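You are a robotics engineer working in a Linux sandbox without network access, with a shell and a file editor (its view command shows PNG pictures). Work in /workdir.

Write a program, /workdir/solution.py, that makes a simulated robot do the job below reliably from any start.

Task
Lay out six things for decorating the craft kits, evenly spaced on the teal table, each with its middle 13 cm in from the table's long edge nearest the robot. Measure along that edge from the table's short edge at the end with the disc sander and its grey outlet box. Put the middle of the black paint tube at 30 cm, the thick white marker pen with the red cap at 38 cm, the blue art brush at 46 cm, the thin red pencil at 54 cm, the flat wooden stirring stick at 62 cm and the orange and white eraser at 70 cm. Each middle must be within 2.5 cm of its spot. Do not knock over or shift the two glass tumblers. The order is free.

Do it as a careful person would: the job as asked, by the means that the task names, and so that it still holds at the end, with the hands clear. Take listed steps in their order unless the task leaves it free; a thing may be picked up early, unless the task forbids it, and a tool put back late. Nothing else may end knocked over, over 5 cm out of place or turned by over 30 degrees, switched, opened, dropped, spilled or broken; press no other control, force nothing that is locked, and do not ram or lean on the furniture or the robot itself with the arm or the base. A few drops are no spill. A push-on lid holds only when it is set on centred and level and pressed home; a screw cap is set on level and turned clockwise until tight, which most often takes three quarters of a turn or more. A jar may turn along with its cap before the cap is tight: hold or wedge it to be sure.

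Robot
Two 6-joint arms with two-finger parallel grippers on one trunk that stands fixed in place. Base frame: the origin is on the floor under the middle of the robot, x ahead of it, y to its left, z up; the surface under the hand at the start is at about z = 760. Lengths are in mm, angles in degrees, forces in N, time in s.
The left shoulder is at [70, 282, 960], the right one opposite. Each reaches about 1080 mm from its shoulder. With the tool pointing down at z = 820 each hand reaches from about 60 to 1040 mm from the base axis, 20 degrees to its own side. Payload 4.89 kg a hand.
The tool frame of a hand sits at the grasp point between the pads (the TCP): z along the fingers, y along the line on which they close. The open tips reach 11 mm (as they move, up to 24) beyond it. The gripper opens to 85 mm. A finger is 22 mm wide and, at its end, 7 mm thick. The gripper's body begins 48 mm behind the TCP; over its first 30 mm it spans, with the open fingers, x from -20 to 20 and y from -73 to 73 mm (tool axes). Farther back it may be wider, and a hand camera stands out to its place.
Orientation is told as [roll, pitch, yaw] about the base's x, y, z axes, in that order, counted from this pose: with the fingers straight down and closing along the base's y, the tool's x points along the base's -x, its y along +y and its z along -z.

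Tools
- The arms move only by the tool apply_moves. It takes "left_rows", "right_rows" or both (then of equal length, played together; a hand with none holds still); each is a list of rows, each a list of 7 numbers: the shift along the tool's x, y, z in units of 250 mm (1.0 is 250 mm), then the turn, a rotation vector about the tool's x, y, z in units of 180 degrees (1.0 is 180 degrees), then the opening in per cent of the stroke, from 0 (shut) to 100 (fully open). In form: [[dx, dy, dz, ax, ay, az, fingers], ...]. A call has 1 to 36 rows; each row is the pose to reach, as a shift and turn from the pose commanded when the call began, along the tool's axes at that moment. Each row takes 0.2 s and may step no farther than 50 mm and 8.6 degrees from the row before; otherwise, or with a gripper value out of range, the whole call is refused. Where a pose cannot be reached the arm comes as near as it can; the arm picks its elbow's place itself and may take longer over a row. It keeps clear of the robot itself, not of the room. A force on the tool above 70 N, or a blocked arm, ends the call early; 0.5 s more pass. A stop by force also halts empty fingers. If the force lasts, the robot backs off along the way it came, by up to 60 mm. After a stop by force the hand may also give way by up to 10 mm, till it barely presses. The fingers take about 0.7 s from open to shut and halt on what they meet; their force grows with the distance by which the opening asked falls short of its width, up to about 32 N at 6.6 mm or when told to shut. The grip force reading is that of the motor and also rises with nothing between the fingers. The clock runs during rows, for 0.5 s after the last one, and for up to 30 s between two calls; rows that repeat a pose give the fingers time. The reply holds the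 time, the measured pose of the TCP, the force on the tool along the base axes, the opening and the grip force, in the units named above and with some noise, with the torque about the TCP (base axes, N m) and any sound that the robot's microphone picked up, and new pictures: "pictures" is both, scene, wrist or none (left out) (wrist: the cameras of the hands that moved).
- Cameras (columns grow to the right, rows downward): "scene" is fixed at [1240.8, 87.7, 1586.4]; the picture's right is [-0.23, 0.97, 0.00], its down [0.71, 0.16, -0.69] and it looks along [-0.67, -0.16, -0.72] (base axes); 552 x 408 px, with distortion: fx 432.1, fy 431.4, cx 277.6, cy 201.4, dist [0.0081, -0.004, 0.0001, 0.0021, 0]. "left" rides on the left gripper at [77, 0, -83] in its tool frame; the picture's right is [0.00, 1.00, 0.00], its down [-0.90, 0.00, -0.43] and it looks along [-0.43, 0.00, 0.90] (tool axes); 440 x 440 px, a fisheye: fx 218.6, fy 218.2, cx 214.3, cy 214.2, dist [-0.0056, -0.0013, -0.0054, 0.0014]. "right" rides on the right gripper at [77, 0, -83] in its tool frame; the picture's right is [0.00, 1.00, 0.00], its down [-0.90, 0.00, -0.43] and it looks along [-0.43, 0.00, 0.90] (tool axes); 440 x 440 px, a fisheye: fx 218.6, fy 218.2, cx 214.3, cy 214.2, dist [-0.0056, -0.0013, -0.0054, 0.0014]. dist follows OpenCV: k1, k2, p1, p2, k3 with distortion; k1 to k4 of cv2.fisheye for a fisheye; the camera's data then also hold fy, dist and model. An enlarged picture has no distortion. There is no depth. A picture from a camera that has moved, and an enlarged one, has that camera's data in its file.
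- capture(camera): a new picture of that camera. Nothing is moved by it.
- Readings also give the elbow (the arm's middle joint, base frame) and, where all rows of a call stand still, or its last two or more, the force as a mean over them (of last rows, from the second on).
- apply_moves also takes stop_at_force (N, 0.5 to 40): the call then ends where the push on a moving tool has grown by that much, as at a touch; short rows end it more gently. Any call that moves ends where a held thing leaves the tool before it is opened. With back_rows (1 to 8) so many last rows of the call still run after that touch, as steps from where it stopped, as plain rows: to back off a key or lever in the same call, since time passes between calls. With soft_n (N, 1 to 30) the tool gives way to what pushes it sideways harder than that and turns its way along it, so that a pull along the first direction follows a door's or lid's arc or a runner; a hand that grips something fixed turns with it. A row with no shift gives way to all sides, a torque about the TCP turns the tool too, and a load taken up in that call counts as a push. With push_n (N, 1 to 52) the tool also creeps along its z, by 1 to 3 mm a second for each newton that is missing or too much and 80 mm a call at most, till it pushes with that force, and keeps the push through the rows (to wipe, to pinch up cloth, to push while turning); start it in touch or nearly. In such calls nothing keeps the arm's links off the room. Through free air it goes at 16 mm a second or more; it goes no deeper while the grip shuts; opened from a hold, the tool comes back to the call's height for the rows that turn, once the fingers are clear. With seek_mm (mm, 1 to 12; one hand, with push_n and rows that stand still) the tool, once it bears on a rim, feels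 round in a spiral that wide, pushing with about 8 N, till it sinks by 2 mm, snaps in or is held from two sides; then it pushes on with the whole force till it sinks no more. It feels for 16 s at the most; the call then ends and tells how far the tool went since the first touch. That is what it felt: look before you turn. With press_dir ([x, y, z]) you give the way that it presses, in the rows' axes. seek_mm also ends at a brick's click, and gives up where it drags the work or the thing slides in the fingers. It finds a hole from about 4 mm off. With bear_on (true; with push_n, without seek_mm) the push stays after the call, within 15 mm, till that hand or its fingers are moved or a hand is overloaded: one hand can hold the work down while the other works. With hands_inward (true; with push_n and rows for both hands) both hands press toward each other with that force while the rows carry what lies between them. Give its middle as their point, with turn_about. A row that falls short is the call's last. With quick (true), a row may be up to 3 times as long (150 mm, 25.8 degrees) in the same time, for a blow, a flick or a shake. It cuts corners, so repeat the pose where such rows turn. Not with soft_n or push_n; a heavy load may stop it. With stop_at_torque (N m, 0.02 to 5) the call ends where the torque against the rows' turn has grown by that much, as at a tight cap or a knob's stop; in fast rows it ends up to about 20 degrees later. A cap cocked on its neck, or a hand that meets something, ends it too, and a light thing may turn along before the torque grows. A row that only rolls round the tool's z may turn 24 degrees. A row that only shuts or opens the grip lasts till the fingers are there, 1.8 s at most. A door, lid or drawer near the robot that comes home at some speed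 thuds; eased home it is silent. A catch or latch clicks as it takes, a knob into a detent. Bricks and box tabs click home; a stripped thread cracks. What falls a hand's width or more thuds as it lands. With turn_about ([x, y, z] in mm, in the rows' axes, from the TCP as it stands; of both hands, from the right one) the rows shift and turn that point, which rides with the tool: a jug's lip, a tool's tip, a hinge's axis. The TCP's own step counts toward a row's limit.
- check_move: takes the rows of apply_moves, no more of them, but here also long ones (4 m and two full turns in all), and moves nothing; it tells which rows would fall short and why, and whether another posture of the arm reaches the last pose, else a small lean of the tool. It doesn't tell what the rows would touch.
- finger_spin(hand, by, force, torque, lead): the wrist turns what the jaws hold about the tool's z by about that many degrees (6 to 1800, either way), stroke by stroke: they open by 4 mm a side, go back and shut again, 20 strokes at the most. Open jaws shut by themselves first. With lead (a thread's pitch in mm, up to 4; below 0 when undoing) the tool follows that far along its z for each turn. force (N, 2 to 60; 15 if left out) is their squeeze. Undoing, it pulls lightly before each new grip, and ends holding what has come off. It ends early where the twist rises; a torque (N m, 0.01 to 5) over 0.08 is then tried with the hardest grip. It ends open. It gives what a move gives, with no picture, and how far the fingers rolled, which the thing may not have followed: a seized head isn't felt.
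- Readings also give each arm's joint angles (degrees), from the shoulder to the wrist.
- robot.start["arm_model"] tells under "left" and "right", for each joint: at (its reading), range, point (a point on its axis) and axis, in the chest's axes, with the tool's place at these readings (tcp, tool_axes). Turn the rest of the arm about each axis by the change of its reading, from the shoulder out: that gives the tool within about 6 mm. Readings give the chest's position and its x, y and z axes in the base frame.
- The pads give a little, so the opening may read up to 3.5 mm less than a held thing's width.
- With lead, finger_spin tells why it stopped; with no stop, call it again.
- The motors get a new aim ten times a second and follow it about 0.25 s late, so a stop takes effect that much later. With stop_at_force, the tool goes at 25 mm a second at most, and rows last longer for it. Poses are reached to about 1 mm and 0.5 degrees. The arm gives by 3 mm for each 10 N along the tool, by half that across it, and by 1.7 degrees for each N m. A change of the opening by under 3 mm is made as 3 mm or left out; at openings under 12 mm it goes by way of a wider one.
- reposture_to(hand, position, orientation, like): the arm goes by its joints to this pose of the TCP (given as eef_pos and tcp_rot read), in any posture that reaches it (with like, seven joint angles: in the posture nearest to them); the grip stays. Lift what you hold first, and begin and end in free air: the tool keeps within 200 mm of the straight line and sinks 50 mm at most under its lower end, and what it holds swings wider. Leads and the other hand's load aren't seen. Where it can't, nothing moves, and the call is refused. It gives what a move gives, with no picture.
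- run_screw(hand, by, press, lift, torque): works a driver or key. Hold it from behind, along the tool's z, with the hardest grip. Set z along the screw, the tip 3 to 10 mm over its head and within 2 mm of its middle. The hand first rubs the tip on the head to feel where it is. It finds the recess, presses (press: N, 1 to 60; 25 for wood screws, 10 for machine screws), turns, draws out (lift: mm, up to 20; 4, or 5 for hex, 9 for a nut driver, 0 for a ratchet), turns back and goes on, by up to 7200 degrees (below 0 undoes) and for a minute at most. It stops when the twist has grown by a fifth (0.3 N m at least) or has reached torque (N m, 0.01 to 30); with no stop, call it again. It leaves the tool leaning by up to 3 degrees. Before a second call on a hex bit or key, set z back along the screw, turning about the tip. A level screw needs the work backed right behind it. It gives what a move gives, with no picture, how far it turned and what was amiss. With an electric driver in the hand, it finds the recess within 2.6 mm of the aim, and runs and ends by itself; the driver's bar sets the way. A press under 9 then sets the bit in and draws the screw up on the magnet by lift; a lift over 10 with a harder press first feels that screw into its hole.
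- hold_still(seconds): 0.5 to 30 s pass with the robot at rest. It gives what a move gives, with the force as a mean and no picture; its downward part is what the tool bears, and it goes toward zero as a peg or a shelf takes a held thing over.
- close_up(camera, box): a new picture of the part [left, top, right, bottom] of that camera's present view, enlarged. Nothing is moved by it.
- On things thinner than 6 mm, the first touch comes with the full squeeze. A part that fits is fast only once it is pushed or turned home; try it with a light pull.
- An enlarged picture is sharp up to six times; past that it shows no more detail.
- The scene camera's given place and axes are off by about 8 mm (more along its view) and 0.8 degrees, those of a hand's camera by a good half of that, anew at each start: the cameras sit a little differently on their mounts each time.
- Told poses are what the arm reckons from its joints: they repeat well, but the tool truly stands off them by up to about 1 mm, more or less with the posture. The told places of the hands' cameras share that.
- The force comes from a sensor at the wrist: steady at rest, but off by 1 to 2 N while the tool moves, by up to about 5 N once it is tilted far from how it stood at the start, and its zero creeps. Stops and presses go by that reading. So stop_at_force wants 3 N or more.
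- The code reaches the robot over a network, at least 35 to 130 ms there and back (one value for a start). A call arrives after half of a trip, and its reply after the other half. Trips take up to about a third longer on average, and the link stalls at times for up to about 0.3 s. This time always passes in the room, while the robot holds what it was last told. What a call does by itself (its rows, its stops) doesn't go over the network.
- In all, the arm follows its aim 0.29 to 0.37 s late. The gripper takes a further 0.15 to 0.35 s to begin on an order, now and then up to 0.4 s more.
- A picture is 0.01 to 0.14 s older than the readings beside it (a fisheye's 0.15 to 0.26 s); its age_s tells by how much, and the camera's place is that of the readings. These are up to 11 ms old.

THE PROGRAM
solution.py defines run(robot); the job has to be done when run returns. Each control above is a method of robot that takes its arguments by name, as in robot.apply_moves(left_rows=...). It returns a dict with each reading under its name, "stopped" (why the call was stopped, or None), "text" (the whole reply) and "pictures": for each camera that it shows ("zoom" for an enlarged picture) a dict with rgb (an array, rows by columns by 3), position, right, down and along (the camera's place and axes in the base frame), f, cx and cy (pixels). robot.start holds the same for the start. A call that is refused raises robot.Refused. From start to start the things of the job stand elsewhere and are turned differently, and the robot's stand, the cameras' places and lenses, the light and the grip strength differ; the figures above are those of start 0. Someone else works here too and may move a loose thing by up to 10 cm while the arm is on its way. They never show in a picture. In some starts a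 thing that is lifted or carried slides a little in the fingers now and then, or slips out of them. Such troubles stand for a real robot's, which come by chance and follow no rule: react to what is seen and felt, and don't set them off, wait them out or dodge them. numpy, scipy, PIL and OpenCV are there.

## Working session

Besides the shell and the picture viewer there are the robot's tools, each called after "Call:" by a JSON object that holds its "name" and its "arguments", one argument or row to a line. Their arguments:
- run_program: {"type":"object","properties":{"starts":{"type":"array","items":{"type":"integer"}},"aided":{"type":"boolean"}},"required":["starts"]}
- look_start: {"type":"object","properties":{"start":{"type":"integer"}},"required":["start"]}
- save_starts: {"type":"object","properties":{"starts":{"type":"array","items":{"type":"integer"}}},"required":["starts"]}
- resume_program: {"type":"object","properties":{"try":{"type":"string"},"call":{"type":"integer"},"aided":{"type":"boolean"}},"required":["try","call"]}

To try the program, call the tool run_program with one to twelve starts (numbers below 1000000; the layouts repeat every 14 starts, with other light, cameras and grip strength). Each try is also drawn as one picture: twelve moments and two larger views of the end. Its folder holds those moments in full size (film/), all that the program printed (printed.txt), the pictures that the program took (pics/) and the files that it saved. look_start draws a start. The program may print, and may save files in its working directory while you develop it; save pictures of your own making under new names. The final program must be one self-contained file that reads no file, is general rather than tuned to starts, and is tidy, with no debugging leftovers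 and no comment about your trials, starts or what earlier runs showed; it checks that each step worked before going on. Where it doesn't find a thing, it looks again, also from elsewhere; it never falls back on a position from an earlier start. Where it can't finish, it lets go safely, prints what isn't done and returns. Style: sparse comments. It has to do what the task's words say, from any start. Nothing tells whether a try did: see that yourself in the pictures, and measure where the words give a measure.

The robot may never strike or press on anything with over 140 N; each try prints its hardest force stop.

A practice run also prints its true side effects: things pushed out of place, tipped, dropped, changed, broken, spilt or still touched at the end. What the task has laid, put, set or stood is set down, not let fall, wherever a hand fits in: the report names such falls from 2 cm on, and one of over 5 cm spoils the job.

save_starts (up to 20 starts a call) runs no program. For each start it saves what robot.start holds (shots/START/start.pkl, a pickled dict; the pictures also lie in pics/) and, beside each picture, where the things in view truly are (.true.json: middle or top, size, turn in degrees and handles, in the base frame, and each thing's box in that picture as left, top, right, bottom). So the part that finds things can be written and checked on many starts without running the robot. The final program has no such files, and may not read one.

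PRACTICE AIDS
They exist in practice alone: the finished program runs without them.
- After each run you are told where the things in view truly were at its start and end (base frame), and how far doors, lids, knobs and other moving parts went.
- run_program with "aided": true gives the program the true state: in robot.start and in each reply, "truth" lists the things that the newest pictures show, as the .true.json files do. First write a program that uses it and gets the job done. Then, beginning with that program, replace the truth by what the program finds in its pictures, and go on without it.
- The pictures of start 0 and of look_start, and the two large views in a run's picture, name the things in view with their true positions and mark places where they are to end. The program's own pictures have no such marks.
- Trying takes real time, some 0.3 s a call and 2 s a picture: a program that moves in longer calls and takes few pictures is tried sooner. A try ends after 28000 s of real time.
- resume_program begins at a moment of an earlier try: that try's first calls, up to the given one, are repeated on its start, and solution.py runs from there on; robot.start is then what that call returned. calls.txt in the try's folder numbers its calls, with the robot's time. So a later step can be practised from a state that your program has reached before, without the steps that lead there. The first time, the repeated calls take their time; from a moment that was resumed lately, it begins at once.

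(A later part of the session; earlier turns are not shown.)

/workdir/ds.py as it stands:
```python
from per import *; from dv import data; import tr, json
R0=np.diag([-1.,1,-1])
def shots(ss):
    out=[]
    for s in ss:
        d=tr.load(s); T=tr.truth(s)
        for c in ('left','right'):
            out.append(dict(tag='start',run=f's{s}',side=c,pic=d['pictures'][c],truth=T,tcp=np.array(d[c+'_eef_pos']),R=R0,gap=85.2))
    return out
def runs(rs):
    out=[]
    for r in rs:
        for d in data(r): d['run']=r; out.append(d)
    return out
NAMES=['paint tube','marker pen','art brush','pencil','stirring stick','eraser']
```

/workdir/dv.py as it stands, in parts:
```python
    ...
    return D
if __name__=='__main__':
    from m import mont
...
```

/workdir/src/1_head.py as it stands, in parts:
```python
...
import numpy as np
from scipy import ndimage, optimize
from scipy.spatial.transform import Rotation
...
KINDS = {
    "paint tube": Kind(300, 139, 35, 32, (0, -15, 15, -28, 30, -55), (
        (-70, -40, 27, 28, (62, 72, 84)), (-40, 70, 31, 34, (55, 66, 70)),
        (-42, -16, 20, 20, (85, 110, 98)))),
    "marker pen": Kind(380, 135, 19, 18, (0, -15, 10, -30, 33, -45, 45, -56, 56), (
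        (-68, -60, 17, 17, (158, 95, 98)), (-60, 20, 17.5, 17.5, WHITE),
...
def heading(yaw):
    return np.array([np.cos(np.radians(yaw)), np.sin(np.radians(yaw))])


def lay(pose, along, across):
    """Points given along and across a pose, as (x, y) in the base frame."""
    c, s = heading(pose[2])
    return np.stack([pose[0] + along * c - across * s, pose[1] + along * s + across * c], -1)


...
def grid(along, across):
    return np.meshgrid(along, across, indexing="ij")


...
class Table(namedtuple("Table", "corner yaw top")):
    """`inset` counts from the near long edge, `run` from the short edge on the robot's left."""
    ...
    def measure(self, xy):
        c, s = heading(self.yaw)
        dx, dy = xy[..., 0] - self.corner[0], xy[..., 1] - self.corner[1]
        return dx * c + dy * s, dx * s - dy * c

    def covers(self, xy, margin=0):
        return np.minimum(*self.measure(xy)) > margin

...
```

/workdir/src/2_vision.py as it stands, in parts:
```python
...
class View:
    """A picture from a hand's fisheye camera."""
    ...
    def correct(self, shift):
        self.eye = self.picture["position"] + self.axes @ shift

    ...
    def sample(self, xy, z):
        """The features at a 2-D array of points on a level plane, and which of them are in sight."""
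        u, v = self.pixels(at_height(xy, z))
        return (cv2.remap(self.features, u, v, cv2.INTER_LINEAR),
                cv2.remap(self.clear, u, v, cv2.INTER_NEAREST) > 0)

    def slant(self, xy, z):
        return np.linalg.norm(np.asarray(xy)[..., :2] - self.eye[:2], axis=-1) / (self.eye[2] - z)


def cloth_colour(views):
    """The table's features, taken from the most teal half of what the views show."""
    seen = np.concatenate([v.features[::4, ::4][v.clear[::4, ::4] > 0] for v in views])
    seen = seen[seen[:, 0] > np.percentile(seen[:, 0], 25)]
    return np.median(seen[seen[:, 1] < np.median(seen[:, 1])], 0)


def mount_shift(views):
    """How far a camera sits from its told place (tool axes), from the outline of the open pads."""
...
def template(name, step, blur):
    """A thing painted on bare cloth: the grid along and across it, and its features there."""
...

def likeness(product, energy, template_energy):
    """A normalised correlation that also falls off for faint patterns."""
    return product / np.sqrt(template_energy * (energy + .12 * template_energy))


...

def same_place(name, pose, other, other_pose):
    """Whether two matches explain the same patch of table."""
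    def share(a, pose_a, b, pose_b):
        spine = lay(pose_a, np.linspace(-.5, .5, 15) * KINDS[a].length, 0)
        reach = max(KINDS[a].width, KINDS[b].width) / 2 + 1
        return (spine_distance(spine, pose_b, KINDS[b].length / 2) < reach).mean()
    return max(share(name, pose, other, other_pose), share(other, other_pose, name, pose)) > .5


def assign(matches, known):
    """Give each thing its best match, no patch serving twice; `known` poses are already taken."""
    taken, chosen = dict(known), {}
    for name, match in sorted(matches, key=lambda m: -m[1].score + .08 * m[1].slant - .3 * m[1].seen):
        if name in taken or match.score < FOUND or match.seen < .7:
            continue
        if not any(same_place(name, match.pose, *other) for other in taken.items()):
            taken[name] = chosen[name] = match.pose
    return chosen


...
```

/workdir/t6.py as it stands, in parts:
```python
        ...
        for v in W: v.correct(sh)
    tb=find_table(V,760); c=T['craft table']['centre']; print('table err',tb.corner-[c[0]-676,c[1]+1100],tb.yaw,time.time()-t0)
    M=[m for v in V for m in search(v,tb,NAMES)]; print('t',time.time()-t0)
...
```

View /workdir/v/a.png

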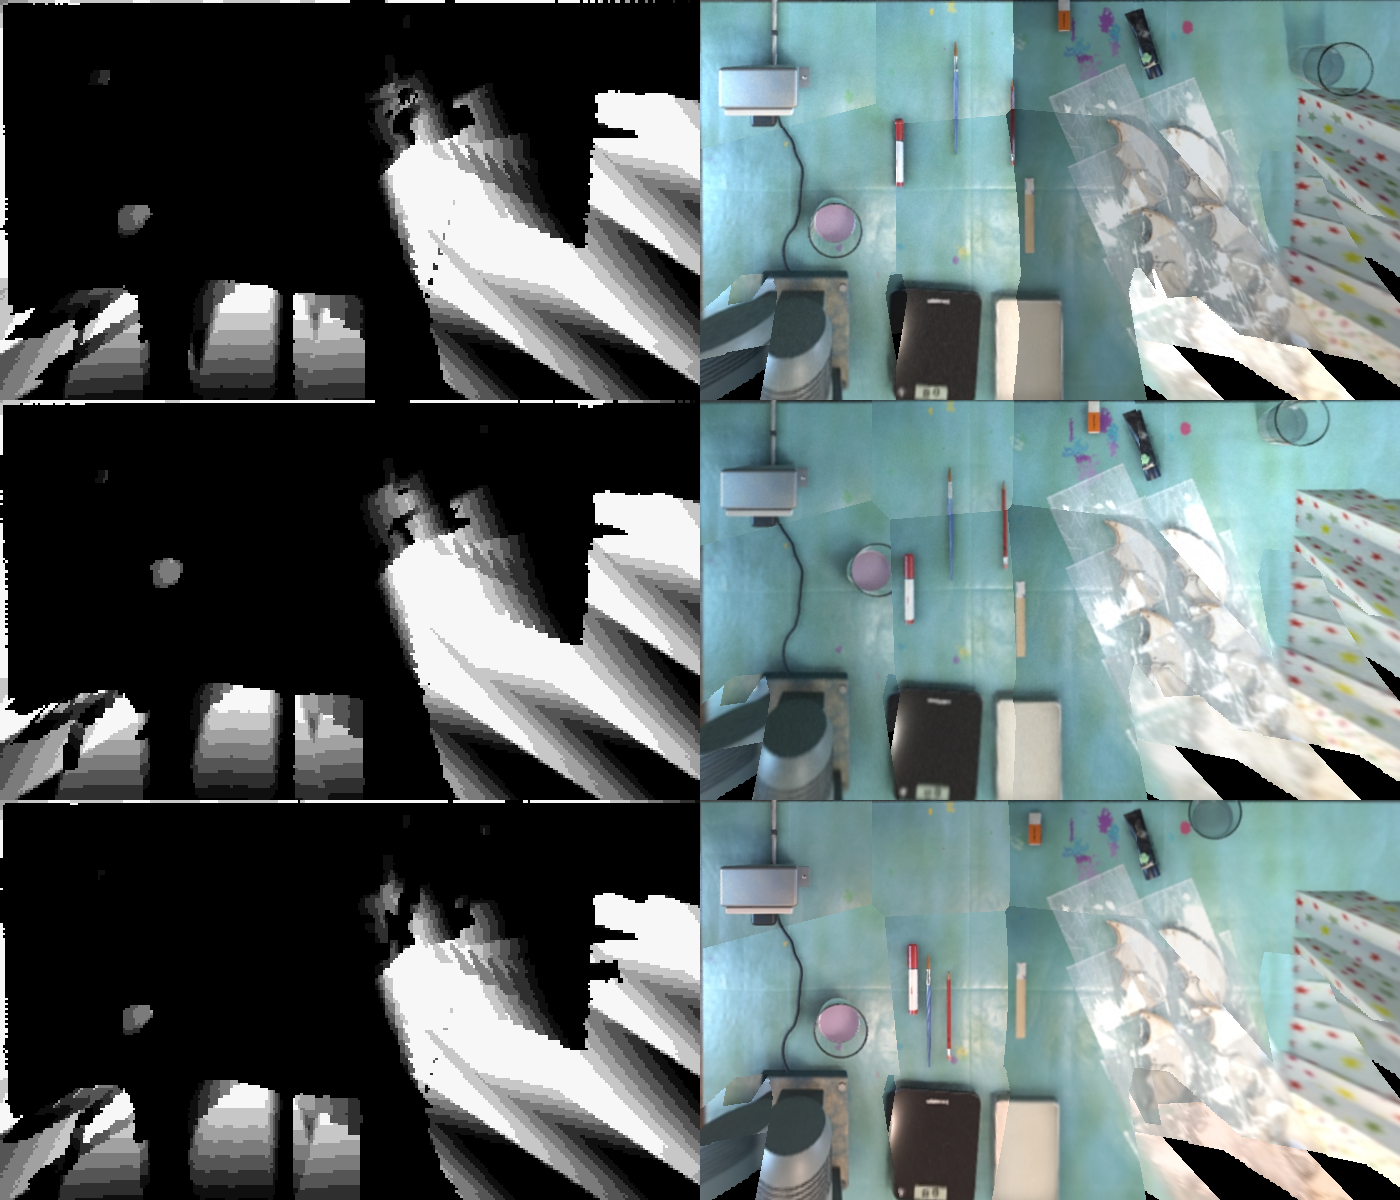

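```bash
cd /workdir; python3 - <<'E'
s=open('src/2_vision.py').read()
a=s.index('def likeness'); b=s.index('def same_place')
s=s[:a]+'''def likeness(product, energy, model_energy):
    """A correlation that is 1 for the same pattern at the same strength."""
    return 2 * product / (energy + model_energy)


Match = namedtuple("Match", "name pose score seen slant")


def refine(view, table, name, pose):
    """Fit a thing's template near a pose; `seen` is the share of it that is in sight."""
    along, across, model = template(name, 1.5, 1.3)
    z = table.top + KINDS[name].height / 2
    xy = lay(pose, along, across)
    used = view.sample(xy, z)[1]
    seen = used.mean()
    used &= table.covers(xy, 6) | (abs(along) < KINDS[name].length / 2 - 8) & table.covers(xy, -15)
    if used.mean() < .25:
        return Match(name, pose, 0, seen, view.slant(pose, z))
    model = model[used] - model[used].mean(0)
    along, across = along[used][None], across[used][None]

    def misfit(p):
        patch = view.sample(lay(p, along, across), z)[0][0]
        patch = patch - patch.mean(0)
        return -likeness((patch * model).sum(), (patch ** 2).sum(), (model ** 2).sum())

    simplex = np.asarray(pose) + np.r_[np.zeros((1, 3)), np.diag([4, 4, 2.5])]
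    fit = optimize.minimize(misfit, pose, method="Nelder-Mead", options={
        "initial_simplex": simplex, "xatol": .1, "fatol": 1e-4, "maxfev": 200})
    return Match(name, fit.x, -fit.fun, seen, view.slant(fit.x, z))


PLAN_CELLS, PLAN_STEP = 256, 3


@cache
def kernels(name):
    """A coarse template's size, energy and spectra (as it is, and end for end)."""
    model = template(name, PLAN_STEP, 2.4)[2]
    model = model - model.mean((0, 1))
    rows, cols = model.shape[:2]
    spectra = []
    for flip in (1, -1):
        canvas = np.zeros((3, PLAN_CELLS, PLAN_CELLS), "f4")
        canvas[:, :rows, :cols] = np.moveaxis(model[::flip], -1, 0)
        spectra.append(fft.rfft2(np.roll(canvas, (-(rows // 2), -(cols // 2)), (1, 2))).conj())
    return (cols, rows), (model ** 2).sum(), spectra


def search(view, table, names):
    """The best few matches of each thing anywhere in a view."""
    half = PLAN_CELLS // 2
    steps = (np.arange(PLAN_CELLS) - half) * PLAN_STEP
    middle = (view.eye + view.tcp)[:2] / 2
    xy = lay((*middle, 0), *grid(steps, steps))
    plan, clear = view.sample(xy, table.top + 6)
    clear &= table.covers(xy, 4) & (view.slant(xy, table.top) < 1.5)
    plan = cv2.GaussianBlur(((plan - cloth_colour([view])) * clear[..., None]).astype("f4"), (0, 0), .5)
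    leads = {name: [] for name in names}
    for yaw in range(0, 180, 5):
        spin = cv2.getRotationMatrix2D((half, half), -yaw, 1)
        planes = np.array(cv2.split(cv2.warpAffine(plan, spin, plan.shape[:2])))
        power, spectrum = (planes ** 2).sum(0), fft.rfft2(planes)
        for name in names:
            size, model_energy, spectra = kernels(name)
            energy = (cv2.blur(power, size) - sum(cv2.blur(p, size) ** 2 for p in planes)) * size[0] * size[1]
            for turn, kernel in zip((0, 180), spectra):
                score = likeness(fft.irfft2((spectrum * kernel).sum(0)), energy, model_energy)
                for _ in range(2):
                    i, j = np.unravel_index(score.argmax(), score.shape)
                    leads[name].append((score[i, j], (*lay((*middle, yaw), steps[i], steps[j]), yaw + turn)))
                    score[max(i - 20, 0):i + 20, max(j - 4, 0):j + 5] = 0
    matches = []
    for name in names:
        tried = []
        for score, pose in sorted(leads[name], reverse=True):
            repeat = any(np.hypot(pose[0] - p[0], pose[1] - p[1]) < 15
                         and heading(pose[2]) @ heading(p[2]) > 0 for p in tried)
            if score > .4 and len(tried) < 6 and not repeat:
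                tried.append(pose)
                matches.append(refine(view, table, name, pose))
    return matches


'''+s[b:]
s=s.replace("for name, match in sorted(matches, key=lambda m: -m[1].score + .08 * m[1].slant - .3 * m[1].seen):","for match in sorted(matches, key=lambda m: .08 * m.slant - m.score - .3 * m.seen):\n        name = match.name")
open('src/2_vision.py','w').write(s)
s=open('src/1_head.py').read().replace("from scipy import ndimage, optimize","from scipy import fft, ndimage, optimize"); open('src/1_head.py','w').write(s)
E
cat src/1_head.py src/2_vision.py > vis.py
cat > t7.py <<'E'
# per-view statistics: true score vs. impostors
from vis import *; import sys,time,pickle
from ds import runs,shots,NAMES
def job(D):
    out=[]
    V=[View(d['pic'],d['tcp'],d['R'],d['gap']) for d in D]
    for side in ('left','right'):
        W=[v for v,d in zip(V,D) if d['side']==side and d['gap']>84]
        sh=mount_shift(W[:5])
        for v,d in zip(V,D):
            if d['side']==side: v.correct(sh)
    for v,d in zip(V,D):
        T=d['truth']; c=T['craft table']['centre']; tb=Table(np.array([c[0]-676,c[1]+1100]),0,760)
        P={n:np.array([*T[n]['centre'][:2],T[n]['yaw']]) for n in NAMES if n in T}
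        M=search(v,tb,NAMES)
        for m in M:
            e=m.pose[:2]-P[m.name][:2]; on=[n for n in P if same_place(m.name,m.pose,n,P[n])]
            kind='true' if m.name in on and heading(m.pose[2])@heading(P[m.name][2])>0 and np.hypot(*e)<20 else 'flip' if m.name in on else on[0] if on else 'bg'
            out.append((d['run'],d['tag'],id(v),m,kind,np.array(tb.measure(m.pose)),e@heading(P[m.name][2]),e@heading(P[m.name][2]+90)))
    return out
def report(O):
    for n in NAMES:
        print(n)
        for k in ['true','flip','bg']+NAMES:
            S=[o for o in O if o[3].name==n and o[4]==k and o[3].seen>.85 and o[3].slant<1.05]
            if not S: continue
            sc=np.array([o[3].score for o in S]); w=S[sc.argmax()]
            print('   %-15s n=%3d'%(k,len(S)),np.percentile(sc,[0,5,50,95,100]).round(2), (w[0],w[1],w[5].round()) if k=='bg' else ('along',np.percentile([o[6] for o in S],[0,50,100]).round(1),'across',np.percentile([o[7] for o in S],[0,50,100]).round(1)) if k in('true','flip') else '')
if __name__=='__main__':
    from multiprocessing import Pool
    cv2.setNumThreads(1); t=time.time()
    J=[[d for d in runs([r]) if d['gap']>84 and d['tag'].split()[0] in('survey','hover','final')] for r in sys.argv[1:]]+[shots([s]) for s in range(20)]
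    O=sum(Pool(2).map(job,J,1),[]); print(time.time()-t,sum(map(len,J))); pickle.dump(O,open('v/O.pkl','wb')); report(O)
E
OMP_NUM_THREADS=1 python3 t7.py 005_start0 005_start4 005_start7
```

```text
multiprocessing.pool.RemoteTraceback: 
"""
Traceback (most recent call last):
  File "/workdir/t7.py", line 19, in job
    out.append((d['run'],d['tag'],id(v),m,kind,np.array(tb.measure(m.pose)),e@heading(P[m.name][2]),e@heading(P[m.name][2]+90)))
                                                        ~~~~~~~~~~^^^^^^^^
  File "/workdir/vis.py", line 78, in measure
    dx, dy = xy[..., 0] - self.corner[0], xy[..., 1] - self.corner[1]
             ~~^^^^^^^^
TypeError: tuple indices must be integers or slices, not tuple
"""

The above exception was the direct cause of the following exception:

Traceback (most recent call last):
  File "/workdir/t7.py", line 33, in <module>
    O=sum(Pool(2).map(job,J,1),[]); print(time.time()-t,sum(map(len,J))); pickle.dump(O,open('v/O.pkl','wb')); report(O)
          ~~~~~~~~~~~^^^^^^^^^
TypeError: tuple indices must be integers or slices, not tuple
```

```bash
cd /workdir; sed -i 's/return Match(name, pose, 0, seen/return Match(name, np.array(pose), 0, seen/' src/2_vision.py; cat src/1_head.py src/2_vision.py > vis.py; OMP_NUM_THREADS=1 python3 t7.py 005_start0 005_start4 005_start7 | sed 's/array//g'
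```

```text
37.49877905845642 99
paint tube
   true            n= 44 [0.43 0.65 0.74 0.78 0.79] ('along', ([-4.7, -2.1,  5. ]), 'across', ([-4.9, -0. , 11.7]))
   flip            n= 45 [0.44 0.46 0.52 0.58 0.59] ('along', ([-21. ,  42. ,  49.3]), 'across', ([-5.6,  0.8, 14.5]))
   bg              n= 25 [0.   0.05 0.38 0.46 0.46] ('s2', 'start', ([144., 150.]))
   marker pen      n=  4 [0.37 0.37 0.4  0.43 0.43] 
   art brush       n=  2 [0.27 0.27 0.31 0.35 0.35] 
   pencil          n= 13 [0.33 0.34 0.39 0.46 0.46] 
marker pen
   true            n= 76 [0.79 0.8  0.88 0.92 0.93] ('along', ([-2.9,  1.3,  3.5]), 'across', ([-1. ,  2.8,  7.2]))
   bg              n=139 [0.   0.03 0.7  0.79 0.8 ] ('005_start4', 'survey', ([287., 423.]))
   pencil          n= 36 [0.4  0.42 0.54 0.62 0.69] 
   stirring stick  n= 24 [0.42 0.42 0.43 0.44 0.44] 
   eraser          n=  1 [0.54 0.54 0.54 0.54 0.54] 
art brush
   true            n= 25 [0.65 0.69 0.85 0.89 0.9 ] ('along', ([-2.5,  0.4,  4.7]), 'across', ([-5.3,  0.8,  5.1]))
   flip            n= 23 [0.47 0.49 0.59 0.7  0.7 ] ('along', ([-91.3, -33.4,   1.7]), 'across', ([-1.7,  0.9,  5.4]))
   bg              n= 45 [-0.04  0.01  0.12  0.32  0.55] ('005_start0', 'survey', ([231., 505.]))
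pencil
   true            n= 61 [0.55 0.6  0.92 0.96 0.97] ('along', ([-2.8,  1.5,  9.7]), 'across', ([-3.3,  0.5,  4.9]))
   flip            n= 78 [0.54 0.58 0.86 0.94 0.94] ('along', ([-70.5,  15.3,  41. ]), 'across', ([-3.5,  0.6,  4.9]))
   bg              n= 38 [0.2  0.21 0.31 0.62 0.74] ('s9', 'start', ([263., 615.]))
   marker pen      n= 12 [0.28 0.32 0.39 0.42 0.43] 
   stirring stick  n= 18 [0.32 0.32 0.32 0.36 0.38] 
stirring stick
   true            n= 38 [0.9  0.91 0.94 0.96 0.96] ('along', ([-2.4,  0.5,  5.3]), 'across', ([-2.1,  0.7,  5.7]))
   flip            n= 27 [0.81 0.82 0.84 0.86 0.86] ('along', ([-30.7, -28.6, -22.3]), 'across', ([-1.2,  0.6,  4.7]))
   bg              n= 38 [0.   0.06 0.4  0.54 0.57] ('s11', 'start', ([196., 103.]))
   marker pen      n= 13 [0.38 0.39 0.46 0.51 0.52] 
   pencil          n= 19 [0.39 0.4  0.51 0.59 0.64] 
   eraser          n=  3 [0.34 0.34 0.37 0.39 0.39] 
eraser
   true            n= 51 [0.69 0.71 0.86 0.96 0.97] ('along', ([-2.6,  0.8,  4.2]), 'across', ([-2.9,  0.5,  5.1]))
   flip            n= 54 [0.67 0.73 0.83 0.92 0.93] ('along', ([-21.2, -17.7, -14.3]), 'across', ([-2.6,  0.3,  5.9]))
   bg              n= 35 [0.04 0.16 0.52 0.63 0.63] ('s6', 'start', ([ 80., 684.]))
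   marker pen      n= 91 [0.45 0.47 0.57 0.67 0.7 ] 
   pencil          n=  3 [0.37 0.37 0.38 0.38 0.38] 
   stirring stick  n= 79 [0.45 0.46 0.53 0.59 0.61] 
```

```bash
cd /workdir && ls -la && cat src/1_head.py
```

```text
total 120
drwxr-xr-x  8 agent agent  4096 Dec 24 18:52 .
drwxr-xr-x 22 root  root   4096 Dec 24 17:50 ..
-rw-r--r--  1 agent agent  5775 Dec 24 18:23 aided1.py
-rw-r--r--  1 agent agent   532 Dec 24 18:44 ds.py
-rw-r--r--  1 agent agent   482 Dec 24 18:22 dv.py
-rw-r--r--  1 agent agent   658 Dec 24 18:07 m.py
-rw-r--r--  1 agent agent   459 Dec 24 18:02 mont.py
-rw-r--r--  1 agent agent  4960 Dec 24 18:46 per.py
drwxr-xr-x  2 agent agent  4096 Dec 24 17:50 pics
drwxr-xr-x 13 agent agent  4096 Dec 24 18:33 runs
drwxr-xr-x 22 agent agent  4096 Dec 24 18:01 shots
-rw-r--r--  1 agent agent  3621 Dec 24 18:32 solution.py
drwxr-xr-x  2 agent agent  4096 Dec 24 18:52 src
drwxr-xr-x  3 agent agent  4096 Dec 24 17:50 start0
-rw-r--r--  1 agent agent   428 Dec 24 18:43 t1.py
-rw-r--r--  1 agent agent   634 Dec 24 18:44 t2.py
-rw-r--r--  1 agent agent  1558 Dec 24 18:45 t3.py
-rw-r--r--  1 agent agent   946 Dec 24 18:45 t4.py
-rw-r--r--  1 agent agent  1636 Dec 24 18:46 t5.py
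-rw-r--r--  1 agent agent  1620 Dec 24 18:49 t6.py
-rw-r--r--  1 agent agent  2030 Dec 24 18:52 t7.py
-rw-r--r--  1 agent agent   784 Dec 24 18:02 tr.py
drwxr-xr-x  2 agent agent  4096 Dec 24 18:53 v
-rw-r--r--  1 agent agent 18048 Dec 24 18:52 vis.py
"""Lay out six craft things in an evenly spaced row on the teal table.

Lengths are in mm and angles in degrees. A pose on the table is (x, y, yaw) in the base frame.
"""
import itertools
from collections import namedtuple
from functools import cache

import cv2
import numpy as np
from scipy import fft, ndimage, optimize
from scipy.spatial.transform import Rotation

ROW_INSET = 130
GOOD_ENOUGH = 12
NOMINAL_TOP = 760
GLASS_RADIUS, GLASS_HEIGHT = 40, 92

TEAL, WHITE = (110, 160, 158), (195, 208, 208)

# parts: (from, to, width at from, width at to, colour) along the thing; holds: where to grip it.
Kind = namedtuple("Kind", "spot length width height holds parts")
KINDS = {
    "paint tube": Kind(300, 139, 35, 32, (0, -15, 15, -28, 30, -55), (
        (-70, -40, 27, 28, (62, 72, 84)), (-40, 70, 31, 34, (55, 66, 70)),
        (-42, -16, 20, 20, (85, 110, 98)))),
    "marker pen": Kind(380, 135, 19, 18, (0, -15, 10, -30, 33, -45, 45, -56, 56), (
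        (-68, -60, 17, 17, (158, 95, 98)), (-60, 20, 17.5, 17.5, WHITE),
        (20, 68, 19, 18, (153, 80, 88)))),
    "art brush": Kind(460, 225, 9, 9, (10, 25, -10, 42, -28, -45, 66), (
        (-112, 0, 3.5, 8, (82, 114, 152)), (0, 54, 8.5, 8.5, (82, 114, 158)),
        (54, 85, 7, 6, (115, 135, 140)), (85, 113, 7, 3, (112, 95, 60)))),
    "pencil": Kind(540, 172, 8, 8, (0, -15, 15, -30, 30, -45, 45, -60, 60), (
        (-86, -77, 7, 7, (162, 128, 127)), (-77, -62, 7, 7, WHITE),
        (-62, 73, 7.5, 7.5, (130, 72, 72)), (73, 88, 7, 1, (125, 110, 90)))),
    "stirring stick": Kind(620, 150, 18, 2, (0, -15, 15, -30, 30, -45, 45, -60, 60), (
        (-75, 44, 18, 18, (199, 191, 160)), (44, 76, 18, 18, (178, 190, 196)))),
    "eraser": Kind(700, 62, 22, 12, (-3, -12, 10, -20, 20), (
        (-31, -28, 22, 22, (175, 165, 140)), (-28, 10, 22, 22, (188, 118, 70)),
        (10, 31, 22, 22, (188, 197, 191)))),
}


def heading(yaw):
    return np.array([np.cos(np.radians(yaw)), np.sin(np.radians(yaw))])


def lay(pose, along, across):
    """Points given along and across a pose, as (x, y) in the base frame."""
    c, s = heading(pose[2])
    return np.stack([pose[0] + along * c - across * s, pose[1] + along * s + across * c], -1)


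def at_height(xy, z):
    xy = np.asarray(xy, float)
    return np.concatenate([xy, np.full(xy.shape[:-1] + (1,), z)], -1)


def grid(along, across):
    return np.meshgrid(along, across, indexing="ij")


def spine_distance(xy, pose, half):
    """Distance of points from the line that runs `half` each way from a pose."""
    c, s = heading(pose[2])
    dx, dy = xy[..., 0] - pose[0], xy[..., 1] - pose[1]
    return np.hypot(np.maximum(abs(dx * c + dy * s) - half, 0), dy * c - dx * s)


class Table(namedtuple("Table", "corner yaw top")):
    """`inset` counts from the near long edge, `run` from the short edge on the robot's left."""

    def point(self, inset, run):
        return lay((*self.corner, self.yaw), inset, -np.asarray(run))

    def measure(self, xy):
        c, s = heading(self.yaw)
        dx, dy = xy[..., 0] - self.corner[0], xy[..., 1] - self.corner[1]
        return dx * c + dy * s, dx * s - dy * c

    def covers(self, xy, margin=0):
        return np.minimum(*self.measure(xy)) > margin

    def spot(self, name):
        return self.point(ROW_INSET, KINDS[name].spot)
```

```bash
cd /workdir && cat src/2_vision.py
```

```text
# ---------------------------------------------------------------- seeing

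# Half of what the gripper hides in its own camera, in focal lengths from the picture's middle.
OPEN_HAND = ((.27, .2), (.31, .1), (.45, .11), (.62, .3), (.85, .31), (1.3, .8), (1.3, 1.3),
             (0, 1.3), (0, .53), (.27, .53))
NARROW_HAND = ((0, .05), (.32, .05), (.45, .26), (1.3, .5), (1.3, 1.3), (0, 1.3))
FOUND = 0.58


def features(rgb):
    """Log brightness and two log colour ratios: light and colour cast only shift them."""
    r, g, b = np.moveaxis(np.log(np.asarray(rgb, "f4") + 20), -1, 0)
    return np.stack([.45 * g, r - g, 1.5 * (b - g)], -1)


class View:
    """A picture from a hand's fisheye camera."""

    def __init__(self, picture, tcp, axes, gap):
        self.picture, self.tcp, self.axes, self.gap = picture, tcp, axes, gap
        self.rgb = picture["rgb"]
        self.eye = np.array(picture["position"], float)
        self.frame = np.array([picture["right"], picture["down"], picture["along"]])
        self.features = features(cv2.GaussianBlur(self.rgb, (0, 0), .6))
        f, middle = picture["f"], np.array([picture["cx"], picture["cy"]])
        rows, cols = np.indices(self.rgb.shape[:2])
        self.clear = (np.hypot(cols - middle[0], rows - middle[1]) < 1.05 * f).astype("u1")
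        self.clear[[0, -1]] = self.clear[:, [0, -1]] = 0
        hand = np.array(OPEN_HAND if gap > 80 else NARROW_HAND)
        for side in (1, -1):
            cv2.fillPoly(self.clear, [(hand * [side * f, f] + middle).astype("i4")], 0)

    def correct(self, shift):
        self.eye = self.picture["position"] + self.axes @ shift

    def pixels(self, points):
        p, q = self.picture, (points - self.eye) @ self.frame.T
        radius = np.maximum(np.hypot(q[..., 0], q[..., 1]), 1e-6)
        angle = np.arctan2(radius, q[..., 2])
        scale = angle * np.polyval([*p["dist"][3::-1], 1], np.minimum(angle, 1.3) ** 2) / radius
        return ((p["cx"] + p["f"] * scale * q[..., 0]).astype("f4"),
                (p["cy"] + p["fy"] * scale * q[..., 1]).astype("f4"))

    def sample(self, xy, z):
        """The features at a 2-D array of points on a level plane, and which of them are in sight."""
        u, v = self.pixels(at_height(xy, z))
        return (cv2.remap(self.features, u, v, cv2.INTER_LINEAR),
                cv2.remap(self.clear, u, v, cv2.INTER_NEAREST) > 0)

    def slant(self, xy, z):
        return np.linalg.norm(np.asarray(xy)[..., :2] - self.eye[:2], axis=-1) / (self.eye[2] - z)


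def cloth_colour(views):
    """The table's features, taken from the most teal half of what the views show."""
    seen = np.concatenate([v.features[::4, ::4][v.clear[::4, ::4] > 0] for v in views])
    seen = seen[seen[:, 0] > np.percentile(seen[:, 0], 25)]
    return np.median(seen[seen[:, 1] < np.median(seen[:, 1])], 0)


def mount_shift(views):
    """How far a camera sits from its told place (tool axes), from the outline of the open pads."""
    view = views[0]
    inner, end = view.gap / 2 + .4, 10.8
    outer = inner + 6.8
    edges = (((11, inner + 1, end), (11, outer - 1, end), (0, 0, 1.2)),
             ((9, inner, end), (-6, inner, end - .5), (0, -.8, 0)),
             ((-11, inner, end - 5), (-11, inner, end - 32), (0, -.8, 0)),
             ((11, outer, end - 1), (11, outer, end - 6), (0, .8, 0)))
    points = np.concatenate([np.linspace(a, b, 8) for a, b, _ in edges])
    normals = np.repeat([n for _, _, n in edges], 8, 0)
    points, normals = (np.r_[a, a * [1, -1, 1]] for a in (points, normals))
    green = np.percentile([v.rgb[..., 1] for v in views], 75, axis=0)
    green = cv2.GaussianBlur(green, (0, 0), .7)
    origin = view.tcp + view.eye - view.picture["position"]
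    best = np.zeros(3)
    for span, step in ((12, 1), (1, .2)):
        steps = np.arange(-span, span + step / 2, step)
        shifts = best + np.stack(np.meshgrid(steps, steps, steps), -1).reshape(-1, 1, 3)
        outside, inside = (
            ndimage.map_coordinates(green, view.pixels(origin + (p - shifts) @ view.axes.T)[::-1], order=1)
            for p in (points + normals, points - normals))
        best = shifts[((outside - inside) / (outside + inside + 60)).mean(1).argmax(), 0]
    return best


def find_table(views, top):
    """The corner where the near long edge meets the left short edge, or None."""
    step = 2
    xs, ys = np.arange(100, 1000, step), np.arange(-500, 1000, step)
    xy = np.dstack(grid(xs, ys))
    rises = np.zeros((2,) + xy.shape[:2])
    for view in views:
        cloth = cloth_colour([view])
        seen, clear = view.sample(xy, top)
        clear = ndimage.binary_erosion(clear & (view.slant(xy, top) < 1.4), iterations=5)
        teal = (np.clip((cloth[1] + .32 - seen[..., 1]) / .2, 0, 1)
                * np.clip((seen[..., 0] - cloth[0] + .5) / .3, 0, 1))
        for axis, sign in ((0, 1), (1, -1)):
            rise = sign * ndimage.gaussian_filter(teal, 1.2, order=(1 - axis, axis))
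            rises[axis] += rise * clear
    lines = []
    for axis, rise in enumerate(rises):
        strong = rise > .04
        points, weights, best = xy[strong], np.minimum(rise[strong], .5), (0, 0, 0)
        if not len(points):
            return None
        for yaw in np.arange(-20, 20, .2) if axis == 0 else [lines[0][1]]:
            offset = points @ heading(yaw + 90 * axis) + 1500
            votes = np.bincount(offset.astype(int), weights, 3000)
            votes = ndimage.gaussian_filter1d(votes, 1.5)
            best = max(best, (votes.max(), yaw, votes.argmax() + .5 - 1500))
        if best[0] < 5:
            return None
        lines.append(best)
    (_, yaw, inward), (_, _, leftward) = lines
    return Table(lay((0, 0, yaw), inward, leftward), yaw, top)


@cache
def template(name, step, blur):
    """A thing painted on bare cloth: the grid along and across it, and its features there."""
    kind, fine = KINDS[name], 4
    halves = [int(np.ceil((size / 2 + 8) / step)) for size in (kind.length, kind.width)]
    along, across = grid(*[(np.arange(fine * (2 * n + 1)) + .5) / fine * step - (n + .5) * step
                           for n in halves])
    image = np.full(along.shape + (3,), TEAL, "f4")
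    for a, b, width_a, width_b, colour in kind.parts:
        width = np.interp(along, (a, b), (width_a, width_b))
        image[(along >= a) & (along < b) & (abs(across) < width / 2)] = colour
    image = cv2.GaussianBlur(image, (0, 0), blur * fine / step)
    image = cv2.resize(image, None, fx=1 / fine, fy=1 / fine, interpolation=cv2.INTER_AREA)
    return (*grid(*[np.arange(-n, n + 1) * step for n in halves]), features(image))


def likeness(product, energy, model_energy):
    """A correlation that is 1 for the same pattern at the same strength."""
    return 2 * product / (energy + model_energy)


Match = namedtuple("Match", "name pose score seen slant")


def refine(view, table, name, pose):
    """Fit a thing's template near a pose; `seen` is the share of it that is in sight."""
    along, across, model = template(name, 1.5, 1.3)
    z = table.top + KINDS[name].height / 2
    xy = lay(pose, along, across)
    used = view.sample(xy, z)[1]
    seen = used.mean()
    used &= table.covers(xy, 6) | (abs(along) < KINDS[name].length / 2 - 8) & table.covers(xy, -15)
    if used.mean() < .25:
        return Match(name, np.array(pose), 0, seen, view.slant(pose, z))
    model = model[used] - model[used].mean(0)
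    along, across = along[used][None], across[used][None]

    def misfit(p):
        patch = view.sample(lay(p, along, across), z)[0][0]
        patch = patch - patch.mean(0)
        return -likeness((patch * model).sum(), (patch ** 2).sum(), (model ** 2).sum())

    simplex = np.asarray(pose) + np.r_[np.zeros((1, 3)), np.diag([4, 4, 2.5])]
    fit = optimize.minimize(misfit, pose, method="Nelder-Mead", options={
        "initial_simplex": simplex, "xatol": .1, "fatol": 1e-4, "maxfev": 200})
    return Match(name, fit.x, -fit.fun, seen, view.slant(fit.x, z))


PLAN_CELLS, PLAN_STEP = 256, 3


@cache
def kernels(name):
    """A coarse template's size, energy and spectra (as it is, and end for end)."""
    model = template(name, PLAN_STEP, 2.4)[2]
    model = model - model.mean((0, 1))
    rows, cols = model.shape[:2]
    spectra = []
    for flip in (1, -1):
        canvas = np.zeros((3, PLAN_CELLS, PLAN_CELLS), "f4")
        canvas[:, :rows, :cols] = np.moveaxis(model[::flip], -1, 0)
        spectra.append(fft.rfft2(np.roll(canvas, (-(rows // 2), -(cols // 2)), (1, 2))).conj())
    return (cols, rows), (model ** 2).sum(), spectra


def search(view, table, names):
    """The best few matches of each thing anywhere in a view."""
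    half = PLAN_CELLS // 2
    steps = (np.arange(PLAN_CELLS) - half) * PLAN_STEP
    middle = (view.eye + view.tcp)[:2] / 2
    xy = lay((*middle, 0), *grid(steps, steps))
    plan, clear = view.sample(xy, table.top + 6)
    clear &= table.covers(xy, 4) & (view.slant(xy, table.top) < 1.5)
    plan = cv2.GaussianBlur(((plan - cloth_colour([view])) * clear[..., None]).astype("f4"), (0, 0), .5)
    leads = {name: [] for name in names}
    for yaw in range(0, 180, 5):
        spin = cv2.getRotationMatrix2D((half, half), -yaw, 1)
        planes = np.array(cv2.split(cv2.warpAffine(plan, spin, plan.shape[:2])))
        power, spectrum = (planes ** 2).sum(0), fft.rfft2(planes)
        for name in names:
            size, model_energy, spectra = kernels(name)
            energy = (cv2.blur(power, size) - sum(cv2.blur(p, size) ** 2 for p in planes)) * size[0] * size[1]
            for turn, kernel in zip((0, 180), spectra):
                score = likeness(fft.irfft2((spectrum * kernel).sum(0)), energy, model_energy)
                for _ in range(2):
                    i, j = np.unravel_index(score.argmax(), score.shape)
                    leads[name].append((score[i, j], (*lay((*middle, yaw), steps[i], steps[j]), yaw + turn)))
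                    score[max(i - 20, 0):i + 20, max(j - 4, 0):j + 5] = 0
    matches = []
    for name in names:
        tried = []
        for score, pose in sorted(leads[name], reverse=True):
            repeat = any(np.hypot(pose[0] - p[0], pose[1] - p[1]) < 15
                         and heading(pose[2]) @ heading(p[2]) > 0 for p in tried)
            if score > .4 and len(tried) < 6 and not repeat:
                tried.append(pose)
                matches.append(refine(view, table, name, pose))
    return matches


def same_place(name, pose, other, other_pose):
    """Whether two matches explain the same patch of table."""
    def share(a, pose_a, b, pose_b):
        spine = lay(pose_a, np.linspace(-.5, .5, 15) * KINDS[a].length, 0)
        reach = max(KINDS[a].width, KINDS[b].width) / 2 + 1
        return (spine_distance(spine, pose_b, KINDS[b].length / 2) < reach).mean()
    return max(share(name, pose, other, other_pose), share(other, other_pose, name, pose)) > .5


def assign(matches, known):
    """Give each thing its best match, no patch serving twice; `known` poses are already taken."""
    taken, chosen = dict(known), {}
    for match in sorted(matches, key=lambda m: .08 * m.slant - m.score - .3 * m.seen):
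        name = match.name
        if name in taken or match.score < FOUND or match.seen < .7:
            continue
        if not any(same_place(name, match.pose, *other) for other in taken.items()):
            taken[name] = chosen[name] = match.pose
    return chosen


def find_glasses(views, table):
    """Middles of the dark rings that the tumblers' rims make at their height."""
    step = 2
    xy = table.point(*grid(np.arange(-40, 760, step), np.arange(-40, 1400, step)))
    z = table.top + GLASS_HEIGHT
    radius = np.hypot(*grid(*[np.arange(-24, 25) * step] * 2))
    ring = np.exp(-((radius - (GLASS_RADIUS - 1.5)) / 1.5) ** 2).astype("f4")
    ring /= ring.sum()
    total, weight = np.zeros((2,) + xy.shape[:2])
    for view in views:
        seen, clear = view.sample(xy, z)
        light = seen[..., 0]
        clear &= (view.slant(xy, z) < 1.5) & (light > cloth_colour([view])[0] - .55)
        line = cv2.morphologyEx(light, cv2.MORPH_BLACKHAT, cv2.getStructuringElement(cv2.MORPH_ELLIPSE, (5, 5)))
        line = cv2.dilate(np.clip(line / .06 - .3, 0, 1), np.ones((2, 2)))
        line -= cv2.blur(line, (11, 11))
        total += cv2.filter2D((line * clear).astype("f4"), -1, ring)
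        weight += cv2.filter2D(clear.astype("f4"), -1, ring)
    score = total / (weight + .6)
    glasses = []
    for _ in range(4):
        peak = np.unravel_index(score.argmax(), score.shape)
        glasses.append((xy[peak], score[peak]))
        score[np.linalg.norm(xy - xy[peak], axis=2) < 70] = 0
    return glasses


class Clutter:
    """A rough ceiling over whatever else stands on the table: space is free where cloth shows through it."""

    STEP = 5

    def __init__(self, views, table, things):
        self.table = table
        xy = table.point(*grid(np.arange(0, 800, self.STEP), np.arange(0, 1400, self.STEP)))
        levels = (8, 25, 45, 65, 85, 105, 130)
        free, blocked = np.zeros((2, len(levels)) + xy.shape[:2], bool)
        for view in views:
            cloth = cloth_colour([view])
            offset = view.features - cloth
            bare = ((offset[..., 1] < .13) & (offset[..., 0] > -.3) & (abs(offset[..., 2]) < .25)).astype("u1")
            bare = cv2.morphologyEx(bare, cv2.MORPH_OPEN, np.ones((5, 5)))
            for name, pose in things.items():
                kind = KINDS[name]
                corners = lay(pose, np.array([-1, 1, 1, -1]) * (kind.length / 2 + 8),
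                              np.array([-1, -1, 1, 1]) * (kind.width / 2 + 8))
                box = np.concatenate([at_height(corners, table.top + h) for h in (0, kind.height)])
                cv2.fillConvexPoly(bare, cv2.convexHull(np.column_stack(view.pixels(box)).astype("i4")), 1)
            bare = cv2.morphologyEx(bare, cv2.MORPH_CLOSE, np.ones((11, 11)))
            for k, level in enumerate(levels):
                u, v = view.pixels(at_height(xy, table.top + level))
                clear = cv2.remap(view.clear, u, v, cv2.INTER_NEAREST) > 0
                through = cv2.remap(bare, u, v, cv2.INTER_NEAREST) > 0
                free[k] |= clear & through
                blocked[k] |= clear & ~through
        solid = np.logical_and.accumulate(blocked & ~free, 0)
        self.height = (solid * np.array(levels)[:, None, None]).max(0)

    def depth(self, points):
        """How far points lie under the ceiling."""
        cells = np.array(self.table.measure(points)) / self.STEP
        ceiling = ndimage.map_coordinates(self.height, cells, order=0)
        return np.where(ceiling > 0, np.maximum(self.table.top + ceiling - points[..., 2], 0), 0)
```

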